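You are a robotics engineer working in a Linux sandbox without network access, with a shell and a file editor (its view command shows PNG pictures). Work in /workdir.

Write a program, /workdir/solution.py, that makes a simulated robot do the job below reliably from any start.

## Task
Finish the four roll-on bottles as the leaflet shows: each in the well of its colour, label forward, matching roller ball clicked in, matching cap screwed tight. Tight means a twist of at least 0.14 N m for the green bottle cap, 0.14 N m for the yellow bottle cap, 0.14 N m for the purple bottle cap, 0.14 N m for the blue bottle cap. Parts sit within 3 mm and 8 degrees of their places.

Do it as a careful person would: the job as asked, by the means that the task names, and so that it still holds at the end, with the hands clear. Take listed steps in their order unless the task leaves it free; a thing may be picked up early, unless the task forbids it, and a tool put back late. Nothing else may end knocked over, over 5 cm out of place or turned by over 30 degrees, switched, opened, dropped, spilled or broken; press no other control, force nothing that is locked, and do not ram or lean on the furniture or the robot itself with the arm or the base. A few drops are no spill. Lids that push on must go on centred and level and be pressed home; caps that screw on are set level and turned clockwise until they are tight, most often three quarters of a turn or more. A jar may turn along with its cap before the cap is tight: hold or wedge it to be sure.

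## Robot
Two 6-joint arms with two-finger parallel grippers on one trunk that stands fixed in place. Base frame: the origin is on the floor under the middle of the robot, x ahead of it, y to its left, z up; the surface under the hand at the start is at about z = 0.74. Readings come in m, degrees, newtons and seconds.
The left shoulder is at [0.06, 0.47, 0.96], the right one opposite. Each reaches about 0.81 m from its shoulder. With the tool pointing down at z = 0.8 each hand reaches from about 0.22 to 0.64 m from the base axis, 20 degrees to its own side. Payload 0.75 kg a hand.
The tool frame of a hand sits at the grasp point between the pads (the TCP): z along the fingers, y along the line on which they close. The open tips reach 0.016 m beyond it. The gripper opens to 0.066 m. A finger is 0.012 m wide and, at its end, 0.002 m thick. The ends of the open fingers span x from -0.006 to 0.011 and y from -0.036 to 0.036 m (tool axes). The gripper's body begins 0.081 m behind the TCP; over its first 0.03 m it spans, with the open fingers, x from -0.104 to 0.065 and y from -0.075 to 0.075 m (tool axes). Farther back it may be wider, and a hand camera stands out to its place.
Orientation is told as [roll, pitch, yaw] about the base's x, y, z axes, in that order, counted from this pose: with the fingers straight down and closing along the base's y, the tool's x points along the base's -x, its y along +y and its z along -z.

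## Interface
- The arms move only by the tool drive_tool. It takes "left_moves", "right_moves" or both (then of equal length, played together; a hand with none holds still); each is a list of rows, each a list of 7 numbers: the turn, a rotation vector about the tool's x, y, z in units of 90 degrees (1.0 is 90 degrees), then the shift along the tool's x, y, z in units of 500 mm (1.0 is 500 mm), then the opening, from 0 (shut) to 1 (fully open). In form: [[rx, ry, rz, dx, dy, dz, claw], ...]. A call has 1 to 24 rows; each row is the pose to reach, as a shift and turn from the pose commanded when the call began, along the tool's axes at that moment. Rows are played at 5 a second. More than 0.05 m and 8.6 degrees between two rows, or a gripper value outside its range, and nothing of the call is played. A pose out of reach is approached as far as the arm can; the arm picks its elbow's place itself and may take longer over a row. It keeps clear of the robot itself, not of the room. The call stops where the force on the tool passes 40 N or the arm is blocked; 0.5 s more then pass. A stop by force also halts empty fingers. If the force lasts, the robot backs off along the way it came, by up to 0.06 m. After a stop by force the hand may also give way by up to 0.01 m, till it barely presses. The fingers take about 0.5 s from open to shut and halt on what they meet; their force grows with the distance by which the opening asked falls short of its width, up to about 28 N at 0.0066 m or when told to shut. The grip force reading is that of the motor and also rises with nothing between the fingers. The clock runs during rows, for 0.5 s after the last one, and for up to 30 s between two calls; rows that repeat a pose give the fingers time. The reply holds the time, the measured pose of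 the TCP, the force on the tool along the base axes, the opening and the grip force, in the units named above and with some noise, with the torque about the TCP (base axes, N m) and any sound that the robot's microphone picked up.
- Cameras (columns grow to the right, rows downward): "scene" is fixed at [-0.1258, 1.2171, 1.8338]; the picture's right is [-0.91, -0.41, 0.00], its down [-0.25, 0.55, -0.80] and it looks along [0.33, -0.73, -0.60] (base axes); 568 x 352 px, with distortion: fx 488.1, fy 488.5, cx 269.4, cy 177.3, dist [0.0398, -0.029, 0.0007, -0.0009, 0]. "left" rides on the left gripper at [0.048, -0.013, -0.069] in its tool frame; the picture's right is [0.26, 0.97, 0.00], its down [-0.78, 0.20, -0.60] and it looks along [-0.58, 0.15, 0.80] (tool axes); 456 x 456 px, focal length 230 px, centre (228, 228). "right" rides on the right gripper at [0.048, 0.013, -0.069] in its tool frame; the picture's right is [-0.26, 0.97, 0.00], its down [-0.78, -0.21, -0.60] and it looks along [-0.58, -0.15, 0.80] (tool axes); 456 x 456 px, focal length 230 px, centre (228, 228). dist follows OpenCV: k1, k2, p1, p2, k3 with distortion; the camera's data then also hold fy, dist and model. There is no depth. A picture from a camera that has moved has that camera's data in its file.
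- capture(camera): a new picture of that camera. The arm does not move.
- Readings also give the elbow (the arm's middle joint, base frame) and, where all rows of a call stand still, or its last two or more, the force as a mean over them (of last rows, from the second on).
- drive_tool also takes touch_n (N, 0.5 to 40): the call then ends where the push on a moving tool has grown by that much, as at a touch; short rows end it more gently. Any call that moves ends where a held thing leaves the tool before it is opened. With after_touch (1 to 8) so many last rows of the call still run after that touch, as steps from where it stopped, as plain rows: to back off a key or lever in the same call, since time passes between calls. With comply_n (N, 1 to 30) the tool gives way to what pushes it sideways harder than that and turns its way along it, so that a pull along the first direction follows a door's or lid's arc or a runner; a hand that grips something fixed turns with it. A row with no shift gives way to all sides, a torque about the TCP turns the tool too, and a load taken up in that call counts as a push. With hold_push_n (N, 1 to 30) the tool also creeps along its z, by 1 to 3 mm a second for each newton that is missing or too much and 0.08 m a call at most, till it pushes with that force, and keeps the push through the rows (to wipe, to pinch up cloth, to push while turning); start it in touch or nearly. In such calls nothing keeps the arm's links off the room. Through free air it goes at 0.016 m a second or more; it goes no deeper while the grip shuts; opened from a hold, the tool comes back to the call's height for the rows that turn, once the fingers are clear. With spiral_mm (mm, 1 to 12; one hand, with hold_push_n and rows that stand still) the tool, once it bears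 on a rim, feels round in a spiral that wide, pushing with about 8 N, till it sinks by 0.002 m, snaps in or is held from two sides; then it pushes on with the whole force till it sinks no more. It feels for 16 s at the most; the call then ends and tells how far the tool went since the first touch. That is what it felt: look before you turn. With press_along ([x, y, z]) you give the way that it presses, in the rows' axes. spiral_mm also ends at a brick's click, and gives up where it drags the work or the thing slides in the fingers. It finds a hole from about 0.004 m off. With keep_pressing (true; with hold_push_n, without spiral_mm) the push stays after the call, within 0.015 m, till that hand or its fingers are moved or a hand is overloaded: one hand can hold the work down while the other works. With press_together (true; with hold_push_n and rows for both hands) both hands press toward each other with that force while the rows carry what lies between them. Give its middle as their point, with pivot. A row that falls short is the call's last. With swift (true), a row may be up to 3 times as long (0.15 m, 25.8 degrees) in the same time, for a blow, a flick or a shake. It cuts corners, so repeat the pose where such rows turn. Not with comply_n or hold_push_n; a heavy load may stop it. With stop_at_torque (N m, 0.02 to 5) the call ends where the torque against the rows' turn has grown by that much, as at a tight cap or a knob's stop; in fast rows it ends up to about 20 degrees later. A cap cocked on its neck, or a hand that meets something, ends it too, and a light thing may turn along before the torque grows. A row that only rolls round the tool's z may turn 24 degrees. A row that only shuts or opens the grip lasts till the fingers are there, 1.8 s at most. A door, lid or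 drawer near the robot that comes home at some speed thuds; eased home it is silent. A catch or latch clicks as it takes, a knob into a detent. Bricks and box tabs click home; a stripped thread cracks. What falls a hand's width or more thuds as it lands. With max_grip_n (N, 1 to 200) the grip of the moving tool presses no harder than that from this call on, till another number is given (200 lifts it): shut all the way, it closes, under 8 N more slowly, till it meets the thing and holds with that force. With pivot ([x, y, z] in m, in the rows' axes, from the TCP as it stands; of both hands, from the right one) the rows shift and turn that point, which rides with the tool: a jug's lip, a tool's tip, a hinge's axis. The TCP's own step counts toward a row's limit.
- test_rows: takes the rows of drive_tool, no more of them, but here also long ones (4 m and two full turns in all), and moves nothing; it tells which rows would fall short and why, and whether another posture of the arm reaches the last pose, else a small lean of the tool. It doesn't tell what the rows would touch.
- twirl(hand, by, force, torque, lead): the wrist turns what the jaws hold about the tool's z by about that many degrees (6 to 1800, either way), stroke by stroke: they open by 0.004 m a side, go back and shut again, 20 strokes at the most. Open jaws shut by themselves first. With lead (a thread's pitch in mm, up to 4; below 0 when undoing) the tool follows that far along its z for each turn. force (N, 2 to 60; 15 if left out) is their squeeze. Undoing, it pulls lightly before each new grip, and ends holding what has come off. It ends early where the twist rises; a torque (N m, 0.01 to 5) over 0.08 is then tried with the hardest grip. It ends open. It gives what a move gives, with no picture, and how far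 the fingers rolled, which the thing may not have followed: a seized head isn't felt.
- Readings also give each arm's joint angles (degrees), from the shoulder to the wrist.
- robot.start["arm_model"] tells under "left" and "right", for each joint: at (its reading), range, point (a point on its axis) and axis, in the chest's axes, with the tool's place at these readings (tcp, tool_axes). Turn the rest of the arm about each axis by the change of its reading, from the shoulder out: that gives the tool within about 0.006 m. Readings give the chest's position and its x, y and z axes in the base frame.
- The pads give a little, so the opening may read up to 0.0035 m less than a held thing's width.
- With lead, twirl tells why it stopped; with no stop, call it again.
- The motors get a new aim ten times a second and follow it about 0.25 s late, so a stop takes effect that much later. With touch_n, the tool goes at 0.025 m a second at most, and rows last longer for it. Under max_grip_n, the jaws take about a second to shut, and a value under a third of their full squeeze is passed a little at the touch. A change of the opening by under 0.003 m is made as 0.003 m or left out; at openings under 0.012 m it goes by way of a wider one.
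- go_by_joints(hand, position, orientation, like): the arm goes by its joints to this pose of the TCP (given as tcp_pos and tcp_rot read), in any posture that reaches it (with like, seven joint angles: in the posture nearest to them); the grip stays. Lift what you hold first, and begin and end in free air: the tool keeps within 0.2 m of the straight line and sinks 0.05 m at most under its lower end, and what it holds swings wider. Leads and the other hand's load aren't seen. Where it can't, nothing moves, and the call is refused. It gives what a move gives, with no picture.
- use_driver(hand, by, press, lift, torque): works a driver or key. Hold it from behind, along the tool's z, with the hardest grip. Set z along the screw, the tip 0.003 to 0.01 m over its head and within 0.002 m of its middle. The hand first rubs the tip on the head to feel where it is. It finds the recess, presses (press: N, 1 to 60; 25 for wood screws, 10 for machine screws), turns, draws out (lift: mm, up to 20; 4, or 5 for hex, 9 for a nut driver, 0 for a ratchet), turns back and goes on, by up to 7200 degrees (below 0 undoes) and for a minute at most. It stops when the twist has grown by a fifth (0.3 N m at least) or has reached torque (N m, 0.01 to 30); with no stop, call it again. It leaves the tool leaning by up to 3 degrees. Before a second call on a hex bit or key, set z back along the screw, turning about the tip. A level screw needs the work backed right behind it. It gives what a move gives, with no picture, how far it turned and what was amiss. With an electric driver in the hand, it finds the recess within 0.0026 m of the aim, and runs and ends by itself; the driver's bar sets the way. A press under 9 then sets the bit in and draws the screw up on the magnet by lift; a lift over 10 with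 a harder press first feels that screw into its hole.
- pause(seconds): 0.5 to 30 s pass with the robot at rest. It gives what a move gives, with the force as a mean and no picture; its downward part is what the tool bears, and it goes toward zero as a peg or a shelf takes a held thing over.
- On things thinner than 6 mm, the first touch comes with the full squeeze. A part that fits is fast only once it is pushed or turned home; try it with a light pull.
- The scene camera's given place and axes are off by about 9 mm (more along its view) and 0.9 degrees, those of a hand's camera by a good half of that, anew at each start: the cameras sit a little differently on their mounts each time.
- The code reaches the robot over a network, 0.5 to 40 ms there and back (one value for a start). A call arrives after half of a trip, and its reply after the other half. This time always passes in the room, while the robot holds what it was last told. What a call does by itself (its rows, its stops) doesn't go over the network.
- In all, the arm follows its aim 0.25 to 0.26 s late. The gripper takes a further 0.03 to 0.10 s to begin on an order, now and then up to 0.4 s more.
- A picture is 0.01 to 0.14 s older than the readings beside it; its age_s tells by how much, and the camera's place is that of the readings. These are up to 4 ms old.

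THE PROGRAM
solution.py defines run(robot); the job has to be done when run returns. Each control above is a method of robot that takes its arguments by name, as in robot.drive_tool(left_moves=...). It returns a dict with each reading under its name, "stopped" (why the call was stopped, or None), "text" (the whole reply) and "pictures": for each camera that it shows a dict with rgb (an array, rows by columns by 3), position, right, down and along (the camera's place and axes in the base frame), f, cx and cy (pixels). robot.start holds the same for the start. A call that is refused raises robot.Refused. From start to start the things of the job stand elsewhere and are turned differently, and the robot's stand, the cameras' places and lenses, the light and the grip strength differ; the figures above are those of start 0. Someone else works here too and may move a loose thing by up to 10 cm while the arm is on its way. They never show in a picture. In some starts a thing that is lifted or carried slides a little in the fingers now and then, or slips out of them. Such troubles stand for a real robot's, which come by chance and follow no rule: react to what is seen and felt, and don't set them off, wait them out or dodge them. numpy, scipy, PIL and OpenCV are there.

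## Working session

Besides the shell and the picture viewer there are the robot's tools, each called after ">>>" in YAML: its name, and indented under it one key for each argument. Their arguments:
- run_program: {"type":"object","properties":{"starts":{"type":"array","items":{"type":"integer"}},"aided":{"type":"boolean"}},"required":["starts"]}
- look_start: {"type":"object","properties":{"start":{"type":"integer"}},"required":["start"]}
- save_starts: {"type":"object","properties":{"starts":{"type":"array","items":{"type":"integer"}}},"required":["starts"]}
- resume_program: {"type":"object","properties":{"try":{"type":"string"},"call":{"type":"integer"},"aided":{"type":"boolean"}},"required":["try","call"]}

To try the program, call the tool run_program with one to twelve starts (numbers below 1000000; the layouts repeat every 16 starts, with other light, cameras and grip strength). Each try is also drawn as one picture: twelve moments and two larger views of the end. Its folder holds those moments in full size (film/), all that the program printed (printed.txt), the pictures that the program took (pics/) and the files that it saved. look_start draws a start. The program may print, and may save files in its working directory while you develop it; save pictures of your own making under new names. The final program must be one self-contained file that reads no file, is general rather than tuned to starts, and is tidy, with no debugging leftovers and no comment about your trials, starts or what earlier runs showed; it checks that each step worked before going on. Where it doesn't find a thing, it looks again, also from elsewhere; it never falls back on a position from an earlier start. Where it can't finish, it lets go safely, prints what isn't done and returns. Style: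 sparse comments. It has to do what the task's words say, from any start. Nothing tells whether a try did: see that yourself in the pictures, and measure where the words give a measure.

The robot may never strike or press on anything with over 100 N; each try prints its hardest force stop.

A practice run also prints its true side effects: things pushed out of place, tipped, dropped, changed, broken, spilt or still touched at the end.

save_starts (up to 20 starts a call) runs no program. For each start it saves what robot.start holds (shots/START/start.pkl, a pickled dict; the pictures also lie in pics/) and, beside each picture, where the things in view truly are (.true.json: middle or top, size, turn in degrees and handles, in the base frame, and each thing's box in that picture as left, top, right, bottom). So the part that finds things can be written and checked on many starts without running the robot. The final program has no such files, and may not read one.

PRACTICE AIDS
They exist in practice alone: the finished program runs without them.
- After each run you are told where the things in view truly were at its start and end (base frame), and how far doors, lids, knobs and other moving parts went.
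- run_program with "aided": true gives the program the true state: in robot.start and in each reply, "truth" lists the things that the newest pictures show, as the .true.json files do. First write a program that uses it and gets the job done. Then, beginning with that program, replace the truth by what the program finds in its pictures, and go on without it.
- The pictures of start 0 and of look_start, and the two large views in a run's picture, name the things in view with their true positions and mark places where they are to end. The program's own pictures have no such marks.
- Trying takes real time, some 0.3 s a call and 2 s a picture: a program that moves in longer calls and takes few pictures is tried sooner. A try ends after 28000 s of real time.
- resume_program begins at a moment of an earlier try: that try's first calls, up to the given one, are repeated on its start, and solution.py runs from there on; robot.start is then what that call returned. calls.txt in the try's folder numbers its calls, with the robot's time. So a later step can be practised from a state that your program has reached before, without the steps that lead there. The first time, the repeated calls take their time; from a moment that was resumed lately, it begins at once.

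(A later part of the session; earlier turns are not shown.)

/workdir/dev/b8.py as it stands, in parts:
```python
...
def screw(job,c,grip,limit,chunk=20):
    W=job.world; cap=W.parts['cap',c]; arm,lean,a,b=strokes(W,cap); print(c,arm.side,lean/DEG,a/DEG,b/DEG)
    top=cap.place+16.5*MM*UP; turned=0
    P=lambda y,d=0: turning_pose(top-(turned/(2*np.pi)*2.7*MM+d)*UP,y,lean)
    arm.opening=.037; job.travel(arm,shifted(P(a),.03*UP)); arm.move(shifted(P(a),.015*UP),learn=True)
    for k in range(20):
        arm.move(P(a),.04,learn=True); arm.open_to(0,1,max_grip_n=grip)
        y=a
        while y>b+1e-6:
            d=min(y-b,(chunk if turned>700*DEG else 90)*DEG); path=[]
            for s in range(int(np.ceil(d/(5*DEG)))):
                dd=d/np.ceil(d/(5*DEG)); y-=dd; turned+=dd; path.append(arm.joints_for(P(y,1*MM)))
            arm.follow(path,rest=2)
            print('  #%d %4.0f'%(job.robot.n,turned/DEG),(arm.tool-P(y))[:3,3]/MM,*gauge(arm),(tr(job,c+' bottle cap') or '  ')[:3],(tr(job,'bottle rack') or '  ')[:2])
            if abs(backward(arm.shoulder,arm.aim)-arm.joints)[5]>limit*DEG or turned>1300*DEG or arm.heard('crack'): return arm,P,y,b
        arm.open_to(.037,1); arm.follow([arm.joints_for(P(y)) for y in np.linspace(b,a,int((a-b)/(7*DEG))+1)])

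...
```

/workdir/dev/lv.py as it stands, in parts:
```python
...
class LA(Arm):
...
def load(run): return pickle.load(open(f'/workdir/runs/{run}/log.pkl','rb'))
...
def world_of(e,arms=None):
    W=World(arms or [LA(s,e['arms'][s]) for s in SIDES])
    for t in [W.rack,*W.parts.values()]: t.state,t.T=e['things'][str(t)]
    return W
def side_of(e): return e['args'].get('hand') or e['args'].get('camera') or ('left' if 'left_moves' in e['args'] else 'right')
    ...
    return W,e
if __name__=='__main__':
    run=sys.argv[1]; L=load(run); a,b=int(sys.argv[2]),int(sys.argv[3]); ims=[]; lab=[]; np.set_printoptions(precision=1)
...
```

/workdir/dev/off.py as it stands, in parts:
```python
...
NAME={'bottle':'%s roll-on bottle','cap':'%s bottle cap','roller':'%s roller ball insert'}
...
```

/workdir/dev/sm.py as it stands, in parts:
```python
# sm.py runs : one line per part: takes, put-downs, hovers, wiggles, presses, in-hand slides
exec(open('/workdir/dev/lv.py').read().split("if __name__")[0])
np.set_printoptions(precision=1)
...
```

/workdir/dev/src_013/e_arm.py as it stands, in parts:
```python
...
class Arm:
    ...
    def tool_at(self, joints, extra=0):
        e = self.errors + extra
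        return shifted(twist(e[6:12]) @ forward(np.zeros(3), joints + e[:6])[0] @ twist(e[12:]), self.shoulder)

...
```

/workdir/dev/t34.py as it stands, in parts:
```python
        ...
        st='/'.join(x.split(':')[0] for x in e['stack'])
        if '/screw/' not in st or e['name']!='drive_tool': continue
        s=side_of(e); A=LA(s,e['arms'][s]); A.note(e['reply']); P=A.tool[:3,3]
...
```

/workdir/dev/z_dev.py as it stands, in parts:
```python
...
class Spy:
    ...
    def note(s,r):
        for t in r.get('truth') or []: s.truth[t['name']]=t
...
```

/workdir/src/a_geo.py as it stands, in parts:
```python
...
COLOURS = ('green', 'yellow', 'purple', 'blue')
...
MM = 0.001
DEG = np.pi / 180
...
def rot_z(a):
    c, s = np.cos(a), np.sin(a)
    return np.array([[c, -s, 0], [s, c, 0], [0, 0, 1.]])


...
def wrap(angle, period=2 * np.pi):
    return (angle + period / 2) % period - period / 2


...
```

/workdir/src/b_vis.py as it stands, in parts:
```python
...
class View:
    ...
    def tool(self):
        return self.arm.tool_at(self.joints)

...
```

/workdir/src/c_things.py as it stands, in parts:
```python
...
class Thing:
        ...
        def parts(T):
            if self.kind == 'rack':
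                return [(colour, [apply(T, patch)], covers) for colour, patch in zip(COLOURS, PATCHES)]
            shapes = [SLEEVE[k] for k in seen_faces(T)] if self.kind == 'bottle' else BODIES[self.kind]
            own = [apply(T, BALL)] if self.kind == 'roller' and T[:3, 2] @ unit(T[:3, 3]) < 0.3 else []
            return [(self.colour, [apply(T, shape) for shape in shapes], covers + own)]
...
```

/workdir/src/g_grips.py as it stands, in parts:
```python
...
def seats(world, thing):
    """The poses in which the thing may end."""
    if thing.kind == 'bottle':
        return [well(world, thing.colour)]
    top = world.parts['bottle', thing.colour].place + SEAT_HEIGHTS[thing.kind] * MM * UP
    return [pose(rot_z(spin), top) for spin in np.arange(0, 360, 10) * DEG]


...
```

```bash
cd /workdir && cat > dev/t37.py <<'E'
# t37.py run from to: insertion trace with truth
exec(open('/workdir/dev/lv.py').read().split("if __name__")[0])
np.set_printoptions(precision=1)
run=sys.argv[1]; L=load(run)
for e in L:
    st=[x.split(':')[0] for x in e['stack']]; s=side_of(e); d=e['arms'][s]
    if not int(sys.argv[2])<=e['n']<=int(sys.argv[3]) or e['name']!='drive_tool' or not d['held'] or 'fetch' in st or 'travel' in st: continue
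    c,k=d['held'].split(); W=world_of(e); seat=seats(W,W.parts[k,c])[0]; A=LA(s,d); A.note(e['reply']); T=A.tool@d['grasp']; G=A.tool_at(A.goal)@d['grasp']
    TR={t['name']:t for t in e['reply'].get('truth') or []}; t=TR.get(NAME[k]%c); r=TR.get('bottle rack'); tt=''
    if t and r:
        R=rot_z(r['yaw']*DEG); w=np.array(r['centre'])+R@[(COLOURS.index(c)-1.5)*.055,.006,0]; tt='true %s yaw %.0f tilt %d'%((np.array(t['centre'])-w)[:2]/MM,wrap(t['yaw']-r['yaw'],360),t['tilt'])
    print(e['n'],[x for x in st if x not in('move','follow','play','call')][-1],'goal',(G-seat)[:3,3]/MM,'at',(T-seat)[:3,3]/MM,'F',A.force,tt)
E
python3 dev/t37.py 016_start33 58 138 | cut -c1-150
```

```text
70 line_up goal [ 0.1 -1.  37.7] at [-0.3  0.8 35.5] F [0.2 1.5 0.9] true [ 0.  -0.5] yaw 0 tilt 2
71 line_up goal [ 0.1 -1.  31.7] at [-0.1 -0.6 31.2] F [0.1 0.4 1.3] true [ 0.  -2.5] yaw 0 tilt 2
72 line_up goal [ 0.1 -1.  27.7] at [-0.6 -1.  25.9] F [ 1.1 -1.9  0.4] true [ 0.  -2.5] yaw 0 tilt 1
73 line_up goal [ 0.1 -1.  26.7] at [-0.9 -1.8 26.2] F [ 7.  -7.3 -3.1] true [ 0.  -3.5] yaw 0 tilt 1
74 line_up goal [ 0.1 -1.  25.7] at [ 0.4 -0.3 26.2] F [-5.5  5.1 -0.4] true [ 1.  -1.5] yaw 0 tilt 1
75 line_up goal [ 0.1 -1.  25.2] at [ 0.7 -1.5 26.6] F [-3.6  4.9 -0.1] true [ 1.  -2.5] yaw 0 tilt 1
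76 line_up goal [ 0.1 -1.  24.7] at [ 1.4 -0.3 26.3] F [-5.2  6.3 -0.2] true [ 2.  -1.5] yaw 0 tilt 1
77 sink goal [ 0.1 -1.  20.7] at [ 0.6 -0.3 21.3] F [-0.3  1.2  5.4] true [ 1.  -1.5] yaw 0 tilt 1
78 wiggle goal [ 0.1 -1.  17.3] at [ 0.5 -0.2 21.2] F [-10.3  11.    6.2] true [ 1.  -1.5] yaw 0 tilt 2
79 sink goal [ 0.1 -1.  17.3] at [ 0.7 -0.3 21. ] F [ 0.   2.7 13.2] true [ 1.  -1.5] yaw 0 tilt 2
80 insert goal [ 0.8 -0.4 21. ] at [ 0.4 -0.2 21.3] F [-5.4  5.6  3. ] true [ 1.  -1.5] yaw 0 tilt 2
81 insert goal [ 0.1 -1.  36.7] at [ 0.8 -1.  34.6] F [ 1.3 -1.7 -4.5] true [ 2.  -2.5] yaw 0 tilt 1
84 line_up goal [ 0.2 -1.1 37.9] at [-1.7  1.1 33.7] F [-2.   2.8  0.4] true [-1.  -0.5] yaw 0 tilt 2
85 line_up goal [ 0.2 -1.1 31.9] at [ 0.9 -3.1 34.2] F [-6.5  5.7  0.1] true [ 1.  -4.5] yaw 0 tilt 1
86 line_up goal [ 0.2 -1.1 27.9] at [-0.8 -0.6 26.7] F [0.4 0.1 1.8] true [ 0.  -2.5] yaw 0 tilt 2
87 line_up goal [ 0.2 -1.1 26.9] at [ 2.8 -1.4 28.3] F [-6.   6.3 -0.4] true [ 3.  -3.5] yaw 0 tilt 1
88 line_up goal [ 0.2 -1.1 25.9] at [-1.1  1.3 23.5] F [ 7.2 -6.9 -2.8] true [-1.  -0.5] yaw 0 tilt 2
89 line_up goal [ 0.2 -1.1 25.4] at [ 1.9 -2.9 27.6] F [-5.9  7.1 -0.3] true [ 2.  -4.5] yaw 0 tilt 1
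90 line_up goal [ 0.2 -1.1 24.9] at [-2.  1. 22.] F [ 6.2 -6.6 -2.7] true [-1.  -0.5] yaw 0 tilt 2
91 sink goal [ 0.2 -1.1 20.9] at [ 2. -2. 24.] F [-6.9  5.7 -1.1] true [ 2.  -3.5] yaw 0 tilt 1
92 sink goal [ 0.2 -1.1 17.4] at [ 2.5 -1.8 22.8] F [ 2.9 -0.8  9.8] true [ 3.  -3.5] yaw 0 tilt 1
93 wiggle goal [ 0.2 -1.1 18.8] at [ 0.5 -1.2 22.7] F [-6.3  7.5  1.6] true [ 1.  -2.5] yaw 0 tilt 1
94 sink goal [ 0.2 -1.1 18.8] at [ 1.3 -0.6 21.6] F [ 4.9 -2.2  9.4] true [ 1.  -1.5] yaw 0 tilt 1
95 insert goal [ 1.4 -0.7 21.6] at [ 1.2 -0.6 21.6] F [ 0.7 -0.5  6.4] true [ 1.  -1.5] yaw 1 tilt 1
96 insert goal [ 0.2 -1.1 36.9] at [ 0.2 -1.7 38.3] F [ 1.6 -1.6 -3.6] true [ 1.  -3.5] yaw 0 tilt 1
99 line_up goal [ 1.6 -0.8 37.9] at [ 3.2 -1.4 36.8] F [-6.8  5.7 -0.1] true [ 4.  -3.5] yaw 0 tilt 1
100 line_up goal [ 1.6 -0.8 31.9] at [-0.6  1.1 29.4] F [ 8.  -7.7 -2.1] true [ 0.  -0.5] yaw 0 tilt 2
101 line_up goal [ 1.6 -0.8 27.9] at [-0.3  2.9 24.7] F [-2.4  2.4  0.1] true [1.  1.5] yaw 0 tilt 2
102 line_up goal [ 1.6 -0.8 26.9] at [ 3.1 -1.9 30.9] F [-6.   6.2  0.3] true [ 3.  -3.5] yaw 0 tilt 1
103 line_up goal [ 1.6 -0.8 25.9] at [ 1.2  0.1 26.2] F [ 1.2 -1.5  0.9] true [ 2.  -1.5] yaw 0 tilt 2
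104 line_up goal [ 1.6 -0.8 25.4] at [ 0.8 -0.4 25.2] F [-1.5  1.   1.9] true [ 1.  -2.5] yaw 0 tilt 2
105 line_up goal [ 1.6 -0.8 24.9] at [ 3.  -4.5 26. ] F [-5.5  5.5 -0.2] true [ 3.  -5.5] yaw 0 tilt 1
106 sink goal [ 1.6 -0.8 20.9] at [ 3.2 -3.7 24.3] F [-4.   2.5  4.1] true [ 3.  -4.5] yaw 0 tilt 1
107 sink goal [ 1.6 -0.8 17.4] at [ 3.3 -3.7 24.2] F [ 3.5 -4.  10.6] true [ 3.  -4.5] yaw 0 tilt 1
108 wiggle goal [ 1.6 -0.8 20.2] at [ 1.3 -0.6 22.2] F [-7.6  8.6  3.2] true [ 2.  -2.5] yaw 1 tilt 1
109 sink goal [ 1.6 -0.8 20.2] at [ 1.5 -0.7 22.3] F [-8.1  8.3  3.6] true [ 2.  -2.5] yaw 1 tilt 1
110 sink goal [ 1.6 -0.8 16.7] at [ 1.6 -0.8 22.2] F [-9.3  9.6  4.9] true [ 2.  -2.5] yaw 1 tilt 1
111 insert goal [ 1.7 -0.9 22.2] at [ 1.6 -0.8 22.4] F [-6.3  6.7  3.4] true [ 2.  -2.5] yaw 1 tilt 1
112 insert goal [ 1.6 -0.8 36.9] at [ 1.2 -0.5 36.9] F [ 1.9 -1.4 -3.8] true [ 2.  -1.5] yaw 0 tilt 1
115 line_up goal [-1.3 -1.1 37.9] at [-1.7 -0.  36.7] F [ 0.7 -0.4  0.7] true [-1.  -1.5] yaw 0 tilt 2
116 line_up goal [-1.3 -1.1 31.9] at [-1.  -1.1 32. ] F [-5.9  5.9  0.1] true [ 0.  -2.5] yaw 0 tilt 2
117 line_up goal [-1.3 -1.1 27.9] at [-2.7  0.5 24.1] F [-0.3  0.9  0.1] true [-2.  -1.5] yaw 0 tilt 2
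118 line_up goal [-1.3 -1.1 26.9] at [-0.9 -1.9 28.9] F [-5.9  6.7 -0.7] true [ 0.  -3.5] yaw 0 tilt 1
119 line_up goal [-1.3 -1.1 25.9] at [-2.2 -0.  21.7] F [ 0.1 -0.4  1.6] true [-2.  -1.5] yaw 0 tilt 2
120 line_up goal [-1.3 -1.1 25.4] at [-0.2 -0.6 27. ] F [-5.2  6.  -0.2] true [ 0.  -2.5] yaw 0 tilt 2
121 line_up goal [-1.3 -1.1 24.9] at [-3.1 -1.1 22.8] F [-3.3  2.5  0.2] true [-3.  -2.5] yaw 0 tilt 2
122 sink goal [-1.3 -1.1 20.9] at [-0.3 -3.7 25.7] F [-6.5  6.4 -0.4] true [ 0.  -4.5] yaw 0 tilt 1
123 sink goal [-1.3 -1.1 17.4] at [ 0.7 -3.6 24.2] F [ 2.2 -1.5  8.8] true [ 1.  -4.5] yaw 0 tilt 1
124 wiggle goal [-1.3 -1.1 20.2] at [ 0.7 -3.3 24.7] F [-5.5  5.1  0.1] true [ 1.  -4.5] yaw 0 tilt 1
125 sink goal [-1.3 -1.1 20.2] at [-0.5 -0.9 22.6] F [ 8.1 -8.6 -2.4] true [ 0.  -2.5] yaw 0 tilt 2
126 sink goal [-1.3 -1.1 16.7] at [ 0.   0.6 20.2] F [0.6 1.2 0.6] true [ 0.  -1.5] yaw 0 tilt 1
127 sink goal [-1.3 -1.1 13.2] at [ 0.   0.3 17. ] F [-0.7  1.6  2.8] true [ 0.  -1.5] yaw 0 tilt 1
128 sink goal [-1.3 -1.1  9.7] at [-0.2  0.5 13.2] F [-1.7  3.6  3.2] true [ 0.  -1.5] yaw 0 tilt 2
129 sink goal [-1.3 -1.1  6.2] at [-0.1  0.6 11.3] F [-1.5  2.4  2.8] true [ 0.  -1.5] yaw 0 tilt 2
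130 sink goal [-1.3 -1.1  2.7] at [-0.2  0.6  7.9] F [-0.8  3.5  3.5] true [ 0.  -1.5] yaw 0 tilt 2
131 sink goal [-1.3 -1.1 -0.8] at [0.1 0.9 3.6] F [-1.7  3.3  3.7] true [ 0.  -0.5] yaw 0 tilt 2
132 sink goal [-1.3 -1.1 -4.3] at [0.1 0.6 2.2] F [-2.5  4.1  7.4] true [ 0.  -0.5] yaw 0 tilt 2
133 leave goal [0.2 0.5 2.2] at [-0.3  0.6  4.2] F [ 2.3 -2.4 -6.1] true [ 0.  -0.5] yaw 0 tilt 2
```

```bash
cd /workdir; ls; wc -l src/*.py dev/z_dev.py dev/b9.py dev/mk.py; cat dev/mk.py dev/b9.py dev/z_dev.py
```

```text
dev
pics
runs
shots
solution.py
src
start0
v
  146 src/a_geo.py
  235 src/b_vis.py
  203 src/c_things.py
  221 src/d_world.py
  155 src/e_arm.py
  207 src/f_plan.py
  189 src/g_grips.py
  213 src/h_hands.py
  212 src/i_job.py
   52 dev/z_dev.py
    9 dev/b9.py
    7 dev/mk.py
 1849 total
import sys,glob,base64,zlib
# mk.py body.py [state.pkl]
s=''.join(open(f).read() for f in sorted(glob.glob('/workdir/src/[a-x]_*.py')))+open('/workdir/dev/z_dev.py').read()+open(sys.argv[1]).read()
if len(sys.argv)>2: s+='\nimport base64,zlib\nRESUME=zlib.decompress(base64.b64decode(%r))\n'%base64.b64encode(zlib.compress(open(sys.argv[2],'rb').read()))
else: s+='\nRESUME=None\n'
s+='def run(robot): dev(robot,body,RESUME)\n'
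open('/workdir/solution.py','w').write(s); compile(s,'solution.py','exec')

def body(job):
    for name in ('survey','set_bottle','set_roller','set_cap','make_room'):
        def wrap_(f,name=name):
            def g(*a):
                r=f(*a); mark(job,name+' '+' '.join(map(str,a))); return r
            return g
        setattr(job,name,wrap_(getattr(job,name)))
    print(job.work())
# ---- dev only
import pickle, time, sys, traceback, os, copy
class Spy:
    def __init__(s,robot): s.r=robot; s.n=0; s.start=robot.start; s.Refused=robot.Refused; s.log=[]; s.truth={}; s.job=None; s.note(robot.start)
    def note(s,r):
        for t in r.get('truth') or []: s.truth[t['name']]=t
    def __getattr__(s,name):
        f=getattr(s.r,name)
        def call(**k):
            s.n+=1; fr=[f'{x.name}:{x.lineno}' for x in traceback.extract_stack()[:-1] if 'solution' in x.filename or x.filename==__file__][1:]
            try: r=f(**k)
            except s.Refused as e:
                print('REFUSED',s.n,name,e); s.n-=1; raise
            s.note(r); e=dict(n=s.n,name=name,args=k,stack=fr,reply={a:b for a,b in r.items() if a not in('pictures',)})
            if name=='capture':
                e['pic']={a:b for a,b in r['pictures'][k['camera']].items() if a!='rgb'}
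            if s.job is not None:
                e['things']={str(t):(t.state,t.T) for t in [s.job.world.rack,*s.job.world.parts.values()]}
                e['arms']={a.side:dict(goal=a.goal,grasp=a.grasp,held=str(a.held) if a.held else None,width=a.width,trim=a.trim,joints=a.joints,errors=a.errors,mount=a.mount,told=a.told_mount,way=a.way) for a in s.job.arms}
            s.log.append(e)
            if r.get('stopped') or 'sound' in r['text'].lower() or VERBOSE: print('   #%d'%s.n,name,fr[-3:],'|',' ; '.join(l for l in r['text'].split('\n') if not l.startswith(('left_','right_','chest','time_s','left joints','right joints'))))
            return r
        return call
VERBOSE=False
def _state(o): return {k:v for k,v in o.__dict__.items() if k not in('robot','reply')}
def freeze(job):
    W=job.world; th=[W.rack,*W.parts.values()]
    return dict(arms=[{**_state(a),'held':th.index(a.held) if a.held else None} for a in job.arms],things=[dict(t.__dict__) for t in th],room=dict(W.room.__dict__),
                job={k:(job.arms.index(v) if k=='busy' and v else v) for k,v in job.__dict__.items() if k not in('robot','arms','world') and not callable(v)})
def thaw(S,robot,cls):
    job=cls.__new__(cls); job.robot=robot; job.arms=[Arm.__new__(Arm) for _ in 'lr']; W=job.world=World(job.arms); th=[W.rack,*W.parts.values()]
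    for t,d in zip(th,S['things']): t.__dict__.update(d)
    for a,d in zip(job.arms,S['arms']): a.__dict__.update(d); a.robot=robot; a.held=None if d['held'] is None else th[d['held']]
    W.room=Room.__new__(Room); W.room.__dict__.update(S['room']); job.__dict__.update(S['job']); job.busy=None if S['job']['busy'] is None else job.arms[S['job']['busy']]
    return job
def mark(job,tag):
    s=job.robot; print('=%s %d'%(''.join(w[0] for w in tag.split()[1:]) or tag.strip(),s.n),end=' ')
    pickle.dump(dict(freeze(job),n=s.n),open('state_%d.pkl'%s.n,'wb'))
def dev(robot,body,resume=None):
    s=Spy(robot); np.set_printoptions(precision=1,suppress=True,linewidth=200)
    try:
        if resume:
            S=pickle.loads(resume); s.n=S['n']; job=thaw(S,s,Job)
        else: job=Job(s)
        s.job=job; body(job)
    except Exception: traceback.print_exc(file=sys.stdout)
    finally: pickle.dump(s.log,open('log.pkl','wb'))
def tr(job,name):
    t=job.robot.truth.get(name); return t and (t['centre'],t['yaw'],t['tilt'],t['foot_top_z'])
def show(job,arm,tag,ref):
    T=arm.tool@arm.grasp if arm.held else arm.tool
    print(tag,'#%d'%job.robot.n,'d',(T[:3,3]-ref[:3,3])/MM,'r',Rotation.from_matrix(T[:3,:3]@ref[:3,:3].T).as_rotvec()/DEG,'F',arm.force,'T',(arm.torque*100).round(),'w %.1f'%(arm.width/MM))
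```

```bash
cd /workdir; cat src/a_geo.py src/e_arm.py
```

```text
"""Finishes four roll-on bottles: bottles into the rack, rollers clicked in, caps screwed tight."""
import itertools

import cv2
import numpy as np
from scipy.spatial.transform import Rotation

COLOURS = ('green', 'yellow', 'purple', 'blue')
TABLE = 0.74
MM = 0.001
DEG = np.pi / 180
UP = np.array([0., 0., 1.])


class Trouble(Exception):
    """A step did not work."""


class Changed(Trouble):
    """A thing is not where it was."""


# ---------------------------------------------------------------- geometry

def rot_x(a):
    c, s = np.cos(a), np.sin(a)
    return np.array([[1., 0, 0], [0, c, -s], [0, s, c]])


def rot_y(a):
    c, s = np.cos(a), np.sin(a)
    return np.array([[c, 0, s], [0, 1., 0], [-s, 0, c]])


def rot_z(a):
    c, s = np.cos(a), np.sin(a)
    return np.array([[c, -s, 0], [s, c, 0], [0, 0, 1.]])


def turn(vector):
    return cv2.Rodrigues(np.asarray(vector, float))[0]


def pose(R=None, p=(0, 0, 0)):
    T = np.eye(4)
    T[:3, 3] = p
    if R is not None:
        T[:3, :3] = R
    return T


def inv(T):
    return pose(T[:3, :3].T, -T[:3, :3].T @ T[:3, 3])


def apply(T, points):
    return np.asarray(points) @ T[:3, :3].T + T[:3, 3]


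def shifted(T, by):
    return pose(T[:3, :3], T[:3, 3] + by)


def slid(T, toward):
    """T, shifted and turned on the level to match toward."""
    M = toward[:3, :3] @ T[:3, :3].T
    return pose(rot_z(np.arctan2(M[1, 0] - M[0, 1], M[0, 0] + M[1, 1])) @ T[:3, :3], [*toward[:2, 3], T[2, 3]])


def twist(x):
    return pose(turn(x[3:6]), x[:3])


def untwist(T):
    return np.concatenate([T[:3, 3], Rotation.from_matrix(T[:3, :3]).as_rotvec()])


def norm(v):
    return float(np.linalg.norm(v))


def unit(v):
    return np.asarray(v) / (norm(v) + 1e-12)


def wrap(angle, period=2 * np.pi):
    return (angle + period / 2) % period - period / 2


def heading(v):
    return np.arctan2(v[1], v[0])


def ramp(x, a, b):
    return np.clip((x - a) / (b - a), 0, 1)


def tilt(T):
    return float(np.arccos(np.clip(T[2, 2], -1, 1)))


def box(x, y, z):
    """Corners of a box whose extents are given in mm."""
    return np.array(list(itertools.product(x, y, z)), float) * MM


def lathe(*profile, n=32):
    """Points of a round body whose (radius, height) pairs are given in mm."""
    a = np.arange(n) * 2 * np.pi / n
    return np.vstack([np.column_stack([r * np.cos(a), r * np.sin(a), np.full(n, z)]) for r, z in profile]) * MM


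# ---------------------------------------------------------------- kinematics

DOWN = np.diag([-1., 1., -1.])
SIDES = {'left': 1, 'right': -1}
UPPER_ARM, ELBOW_BEND = np.hypot(0.3, 0.05955), np.arctan2(0.05955, 0.3)
FOREARM, HAND = 0.3, 0.1997


def facing(yaw, lean=0., roll=0.):
    """Tool axes with the fingers leaning toward the heading yaw and the camera behind them."""
    return rot_z(yaw) @ rot_x(roll) @ rot_y(-lean) @ DOWN


def forward(shoulder, q):
    """The tool's pose and the elbow's place at the joint angles q."""
    waist = rot_z(q[0])
    elbow = shoulder + waist @ rot_y(q[1] + ELBOW_BEND)[:, 2] * UPPER_ARM
    forearm = waist @ rot_y(q[1] + q[2])
    R = forearm @ rot_z(q[3]) @ rot_y(q[4]) @ rot_z(q[5])
    return pose(R, elbow + forearm[:, 2] * FOREARM + R[:, 2] * HAND), elbow


def backward(shoulder, T):
    """The joint angles for a tool pose; out of reach, the arm is stretched toward it."""
    w = T[:3, 3] - T[:3, 2] * HAND - shoulder
    waist = heading(w)
    bend = np.arccos(np.clip((w @ w - UPPER_ARM ** 2 - FOREARM ** 2) / (2 * UPPER_ARM * FOREARM), -1, 1))
    upper = np.arctan2(np.hypot(w[0], w[1]), w[2]) - np.arctan2(FOREARM * np.sin(bend),
                                                                UPPER_ARM + FOREARM * np.cos(bend))
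    M = (rot_z(waist) @ rot_y(upper + bend)).T @ T[:3, :3]
    return np.array([waist, upper - ELBOW_BEND, bend + ELBOW_BEND, np.arctan2(M[1, 2], M[0, 2]),
                     np.arccos(np.clip(M[2, 2], -1, 1)), np.arctan2(M[2, 1], -M[2, 0])])


# ---------------------------------------------------------------- an arm

OPEN = 0.066
ROW_SHIFT, ROW_TURN = 0.046, 8.2 * DEG
FRICTION = np.radians([0.1, 0.3, 0.45, 0.15, 0.18, 0.12])
GIVE = np.radians([0.4, 0.25, 0.33, 0.87, 0.36, 6.2])


def camera_pose(picture):
    axes = np.column_stack([picture['right'], picture['down'], picture['along']])
    return pose(Rotation.from_matrix(axes).as_matrix(), picture['position'])


def between(A, B, share):
    return A @ twist(untwist(inv(A) @ B) * share)


def steps(A, B, shift, spin=ROW_TURN):
    x = untwist(inv(A) @ B)
    count = int(np.ceil(max(norm(x[:3]) / shift, norm(x[3:]) / spin, 1e-6)))
    return [A @ twist(x * k / count) for k in range(1, count + 1)]


class Arm:
    """Moves in true poses: it allows for the errors of its readings and for its soft, rubbing joints."""

    def __init__(self, robot, side):
        self.robot, self.side = robot, side
        self.shoulder = np.array(robot.start['chest position']) + [0.06, 0.47 * SIDES[side], 0]
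        self.errors, self.mount = np.zeros(len(ARM_ERRORS)), MOUNTS[side]
        self.note(robot.start)
        self.told_mount = inv(self.read) @ camera_pose(robot.start['pictures'][side])
        self.aim, self.goal, self.in_step = self.read, self.joints, False
        self.way, self.trim, self.opening = np.zeros(6), np.zeros(6), OPEN
        self.held = self.grasp = None

    def note(self, reply):
        self.reply = reply
        R = Rotation.from_euler('xyz', reply[f'{self.side}_tcp_rot'], degrees=True).as_matrix() @ DOWN
        self.read = pose(R, reply[f'{self.side}_tcp_pos'])
        self.joints = backward(self.shoulder, self.read)
        self.width = reply[f'{self.side}_gripper_width']
        self.force = np.array(reply[f'{self.side}_ft_force'])
        self.torque = np.array(reply[f'{self.side}_wrist_torque'])

    def tool_at(self, joints, extra=0):
        e = self.errors + extra
        return shifted(twist(e[6:12]) @ forward(np.zeros(3), joints + e[:6])[0] @ twist(e[12:]), self.shoulder)

    def joints_for(self, T):
        e = self.errors
        return backward(np.zeros(3), inv(twist(e[6:12])) @ shifted(T, -self.shoulder) @ inv(twist(e[12:]))) - e[:6]

    @property
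    def tool(self):
        return self.tool_at(self.joints)

    def order(self, joints):
        """The pose to command so that the joints come to rest at these angles."""
        T, elbow = forward(np.zeros(3), joints)
        wrist, out = T[:3, 3] - T[:3, 2] * HAND, rot_z(joints[0])[:, 0]
        beyond = (1.25 * (wrist - elbow) + 0.072 * T[:3, 2]) @ out
        load = np.array([0, beyond + 2 * elbow @ out, beyond, 0, 0, 0])
        lag = self.way * (FRICTION + [0, 0.65 * DEG * abs(load[1]), 0, 0, 0, 0])
        return forward(self.shoulder, joints - load * np.radians([0, 1.45, 1.2, 0, 0, 0]) + lag + self.trim)[0]

    def play(self, aims, **options):
        """Commands the poses, one a row."""
        while aims:
            rows, turned, last = [], 0., self.aim
            for aim in aims[:24]:
                turned += norm(untwist(inv(last) @ aim)[3:])
                if turned > 170 * DEG:
                    break
                x, last = untwist(inv(self.aim) @ aim), aim
                rows.append([*map(float, x[3:] / (np.pi / 2)), *map(float, x[:3] / 0.5), self.opening / OPEN])
            self.note(self.robot.drive_tool(**{f'{self.side}_moves': rows}, **options))
            self.aim, aims = last, aims[len(rows):]
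            stopped = self.reply['stopped']
            if stopped:
                self.lose_step()
                self.note(self.robot.pause(seconds=1.))
            self.check_hold()
            if stopped:
                raise Trouble(f'the arm was stopped: {stopped}')

    def check_hold(self):
        thing = self.held
        if thing and self.width < WIDTHS[thing.kind] - 6 * MM:
            thing.T, thing.state = self.tool @ self.grasp, 'lost'
            self.held = self.grasp = None
            raise Changed(f'the {thing} slipped out of the fingers')

    def lose_step(self):
        """The robot has changed the commanded pose; it is guessed until the next free move resets it."""
        self.goal, self.trim, self.way = self.joints, np.zeros(6), np.zeros(6)
        self.aim, self.in_step = self.order(self.joints), False

    def regain_step(self, joints=None):
        self.goal = self.goal if joints is None else joints
        aim = self.order(self.goal)
        angles = np.insert(self.goal / DEG, 2, 0) * np.where([1, 0, 0, 0, 1, 0, 1], -SIDES[self.side], 1)
        rpy = Rotation.from_matrix(aim[:3, :3] @ DOWN).as_euler('xyz', degrees=True)
        self.note(self.robot.go_by_joints(hand=self.side, position=aim[:3, 3].tolist(), orientation=rpy.tolist(),
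                                          like=angles.tolist()))
        self.aim, self.in_step = aim, True

    def follow(self, path, shift=ROW_SHIFT, rest=1, **options):
        """Moves through a list of joint angles, with rows of at most shift."""
        aims, last = [self.aim], self.joints
        for joints in path:
            moves = abs(joints - last) > 0.04 * DEG
            self.way, last = np.where(moves, np.sign(joints - last), self.way), np.where(moves, joints, last)
            self.goal = joints
            aims += steps(aims[-1], self.order(joints), shift)
        self.play(aims[1:] + aims[-1:] * rest, **options)

    def line(self, start, end, shift=0.02):
        return [self.joints_for(T) for T in steps(start, end, shift)]

    def move(self, T, speed=0.1, rest=1, learn=False, **options):
        """Moves straight to T; with learn, later moves make up for what it then lacks."""
        self.follow(self.line(self.tool_at(self.goal), T, speed / 5), min(ROW_SHIFT, 0.4 * speed), rest, **options)
        if learn:
            self.trim = np.clip(self.trim + 0.7 * (self.goal - self.joints), -3 * DEG, 3 * DEG)

    def jacobian(self, joints):
        T = self.tool_at(joints)
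        moved = [self.tool_at(joints + 1e-6 * e) for e in np.eye(6)]
        return np.array([[*(M - T)[:3, 3], *(M[:3, :3] @ T[:3, :3].T)[[2, 0, 1], [1, 2, 0]]] for M in moved]).T / 1e-6

    def straining(self, T, push, point, torque=0.):
        """The joint angles to aim at so that the tool, held at T, pushes down on the point and twists about it."""
        joints, force = self.joints_for(T), -push * UP
        return joints + GIVE * (self.jacobian(joints).T @ [*force, *(np.cross(point - T[:3, 3], force) + torque * UP)])

    def press(self, T, push, point):
        self.follow([self.straining(T, push, point)], 0.005, 2)

    def heard(self, sound):
        return any(line.startswith('heard') and sound in line for line in self.reply['text'].splitlines())

    def open_to(self, width, rest=3, **options):
        self.opening = float(np.clip(width, 0, OPEN))
        self.play([self.aim] * rest, **options)

    def look(self):
        picture = self.robot.capture(camera=self.side)['pictures'][self.side]
        self.joints = backward(self.shoulder, camera_pose(picture) @ inv(self.told_mount))
        view = View(picture, self, self.joints, self.width)
        if self.held:
            self.held.T = view.tool @ self.grasp
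        return view
```

```bash
cd /workdir; cat src/i_job.py
```

```text
# ---------------------------------------------------------------- the job

ENTRY = {'bottle': (RACK_TOP - WELL_FLOOR) * MM, 'roller': 7.9 * MM, 'cap': 26 * MM}
ENTERED = {'bottle': 8 * MM, 'roller': 4.3 * MM, 'cap': 5 * MM}
NUDGES = np.vstack([np.zeros((2, 3)), lathe((1.5, 0), n=6)[[0, 3, 1, 4, 2, 5]]])
SEATED = np.array([1.5 * MM, 1.5 * MM, 4 * MM, 2 * DEG, 2 * DEG, 3 * DEG])
THREAD_PITCH, THREAD_LENGTH = 2.7 * MM, 5 * MM
CAP_GRIP, TIGHT_READING = 28, 0.23


class Job(Hands):
    def make_room(self):
        """Moves parts into the open that the bottles would box in."""
        for thing in self.world.known():
            if thing.kind in ('roller', 'cap') and boxed_in(self.world, thing):
                planner = Planner(self.world, thing)
                _, choice = planner.by_way_of_spot(np.zeros(len(planner.later)), 0, np.inf)
                if choice:
                    arm, grip, spot = choice
                    self.take(arm, thing, grip)
                    self.put_down(arm, spot)

    def from_front(self, spot, distance, steep):
        best = unit(steep * UP - self.world.rack.T[:3, 1])
        return self.look_at(spot, lambda eye: 12 * (1 - eye @ best), distance)

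    def measure_rack(self, view=None):
        """Finds the rack anew if it is not where it was, and with it all that it bears."""
        rack, before = self.world.rack, self.world.rack.T
        seen = view and self.world.rack_in(view)
        if seen is not None and norm((seen - before)[:2, 3]) < 1.5 * MM and norm((seen - before)[:2, 0]) < DEG:
            return
        try:
            view = self.from_front(rack.place + RACK_TOP * MM * UP, 0.18, 2)
            if self.refit(view, rack, 0.02) is None:
                self.find(rack, [view])
        finally:
            for thing in self.world.known():
                if thing.state == 'fitted':
                    thing.T = rack.T @ inv(before) @ thing.T

    def hover(self, arm):
        """Holds the thing over its seat and measures both there; returns the seat."""
        world, thing = self.world, arm.held
        for _ in range(5):
            grasp = arm.grasp
            cost, seat = seating(world, thing, arm, grasp, above_seat(world, thing))
            if cost > 9:
                break
            self.travel(arm, shifted(seat @ inv(grasp), (ENTRY[thing.kind] + 0.024) * UP))
            view = arm.look()
            self.feel_in_hand(arm, view)
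            rack = world.rack_in(view)
            place = None if rack is None else apply(rack @ inv(world.rack.T), seat[:3, 3])
            if place is None or norm((place - seat[:3, 3])[:2]) > 2.5 * MM:
                self.measure_rack()
            elif norm(untwist(inv(grasp) @ arm.grasp)[3:]) < 4 * DEG:
                return pose(seat[:3, :3], place)
        raise Trouble(f'the {thing} cannot be held over its seat')

    def line_up(self, arm, seat):
        """Brings the held thing down to just above its opening, until it is right over it."""
        for gap in (16, 10, 6, 5, 4, 3.5, 3):
            arm.move(shifted(seat @ inv(arm.grasp), (ENTRY[arm.held.kind] + gap * MM) * UP), 0.04, learn=True)
            if gap <= 6 and norm((arm.tool @ arm.grasp - seat)[:2, 3]) < 0.6 * MM:
                return

    def sink(self, arm, seat, top, bearing):
        """Lowers the held thing from the height top until it bears on something; returns how high it then is."""
        for height in np.arange(top, -9 * MM, -3.5 * MM):
            arm.move(shifted(seat @ inv(arm.grasp), height * UP), 0.03)
            if arm.force[2] > bearing:
                break
        return (arm.tool @ arm.grasp - seat)[2, 3]

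    def wiggle(self, arm, seat, height):
        tool = shifted(seat @ inv(arm.grasp), height * UP)
        path = [pose(rot_z(1.5 * DEG * np.sin(2.5 * a)) @ tool[:3, :3], tool[:3, 3] + rot_z(a)[:, 0] * (1 + a / 5) * MM)
                for a in np.arange(14) * np.pi / 4]
        arm.follow([arm.joints_for(T) for T in path + [tool]])

    def insert(self, thing):
        """Fetches the thing and lowers it onto its seat; returns the arm, which still holds it, and the seat."""
        arm, entry, entered = self.fetch(thing), ENTRY[thing.kind], ENTERED[thing.kind]
        for nudge in NUDGES:
            seat = shifted(self.hover(arm), nudge)
            self.line_up(arm, seat)
            bearing = max(4.5, arm.force[2] + 2)
            above = self.sink(arm, seat, entry - MM, bearing)
            if above > entered:
                self.wiggle(arm, seat, above - 4 * MM)
                above = self.sink(arm, seat, above - 4 * MM, bearing)
            if -4 * MM < above < entered:
                return arm, seat
            arm.move(arm.tool)
            arm.move(shifted(seat @ inv(arm.grasp), (entry + 0.015) * UP), 0.05)
            if above < 0:
                self.measure_rack()
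        raise Trouble(f'the {thing} does not go onto its seat')

    def leave(self, arm):
        thing = arm.held
        arm.move(arm.tool, 0.03)
        self.let_go(arm)
        thing.state, thing.T = 'fitted', seats(self.world, thing)[0]

    def inspect(self, thing):
        """Looks at a fitted thing; returns its pose as seen from its seat, or None if it is not there."""
        for steep in (0.6, 1.2):
            view = self.from_front(thing.middle + 0.01 * UP * (thing.kind == 'bottle'), 0.125, steep)
            before = self.world.rack.T
            self.measure_rack(view)
            fit = self.world.rack.T is before and self.world.fit(view, thing, spread=SEATED)
            if fit and fit.good > 0.6 and fit.seen > 40:
                return inv(thing.T) @ fit.pose

    def set_bottle(self, bottle):
        self.leave(self.insert(bottle)[0])
        self.inspect(bottle)

    def click_in(self, arm, seat):
        for _ in range(3):
            tool = arm.tool
            for push in (10, 14, 19, 24):
                arm.press(tool, push, seat[:3, 3])
                if arm.heard('snap'):
                    return True
            arm.move(tool, 0.03)
            arm.open_to(arm.width + 6 * MM, 1)
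            arm.move(shifted(tool, 2 * MM * UP), 0.03)
            arm.open_to(0, 1)
        return False

    def set_roller(self, roller):
        arm, seat = self.insert(roller)
        clicked = self.click_in(arm, seat)
        self.leave(arm)
        self.inspect(roller)
        if not clicked:
            print('no click', roller)

    def screw(self, cap):
        """Turns the cap stroke by stroke until it withstands the fingers' twist; returns whether it does."""
        arm, lean, yaws = stroke(self.world, cap)
        width, twists = WIDTHS['cap'], []
        arm.opening = width + WIDER_TO_TAKE
        self.travel(arm, shifted(turning_pose(cap, yaws[0], lean), 0.03 * UP))
        arm.move(shifted(turning_pose(cap, yaws[0], lean), 0.015 * UP), learn=True)
        lowest = seats(self.world, cap)[0][2, 3] - THREAD_LENGTH
        parts = np.array_split(yaws[1:], np.ceil((len(yaws) - 1) / 6))
        for _ in range(int(np.ceil(1100 * DEG / (yaws[0] - yaws[-1])))):
            arm.move(turning_pose(cap, yaws[0], lean), 0.04, learn=True)
            arm.open_to(0, 1, max_grip_n=CAP_GRIP)
            held, tight = abs(arm.width - width) < 4 * MM, False
            for part in parts if held else ():
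                path = []
                for yaw in part:
                    cap.T = shifted(cap.T, -min(THREAD_PITCH / 36, cap.place[2] - lowest) * UP)
                    path += [arm.joints_for(shifted(turning_pose(cap, at, lean), -MM * UP)) for at in (yaw + 5 * DEG, yaw)]
                arm.follow(path, rest=2)
                twists.append(arm.torque[2])
                tight = len(twists) > 2 and np.mean(twists[-3:]) > TIGHT_READING
                if tight:
                    break
            arm.open_to(width + WIDER_TO_TAKE, 1)
            if tight or not held:
                break
            arm.follow([arm.joints_for(turning_pose(cap, yaw, lean)) for yaw in np.arange(yaws[-1], yaws[0], 7.5 * DEG)], rest=0)
        arm.move(shifted(arm.tool, 0.04 * UP))
        return tight

    def set_cap(self, cap):
        if cap.state != 'fitted':
            self.leave(self.insert(cap)[0])
            self.inspect(cap)
        if not self.screw(cap):
            print('not tight', cap)
        self.inspect(cap)

    def recover(self):
        """Frees the hand after a step has failed."""
        arm = self.busy
        if arm:
            arm.move(arm.tool)
            if not arm.held:
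                arm.open_to(arm.width + WIDER_TO_LEAVE)
            arm.move(arm.tool_at(raised(arm, arm.tool, min(arm.tool[2, 3] + 0.05, 0.9), 0)), 0.05)
            if arm.held:
                self.put_aside(arm)

    def attempt(self, step, *things, tries=5):
        for k in range(2 * tries):
            try:
                if k % 2 == 0:
                    step(*things)
                    return True
                self.recover()
            except (Trouble, self.robot.Refused) as trouble:
                print(trouble)
        return False

    def work(self):
        self.survey()
        for thing in [self.world.rack, *self.world.parts.values()]:
            if thing.state == 'lost':
                self.attempt(self.find, thing, tries=1)
        self.attempt(self.make_room, tries=3)
        colours = COLOURS
        for kind, step in (('bottle', self.set_bottle), ('roller', self.set_roller), ('cap', self.set_cap)):
            colours = [colour for colour in colours if self.attempt(step, self.world.parts[kind, colour])]
        self.attempt(self.park, tries=2)
        return colours
```

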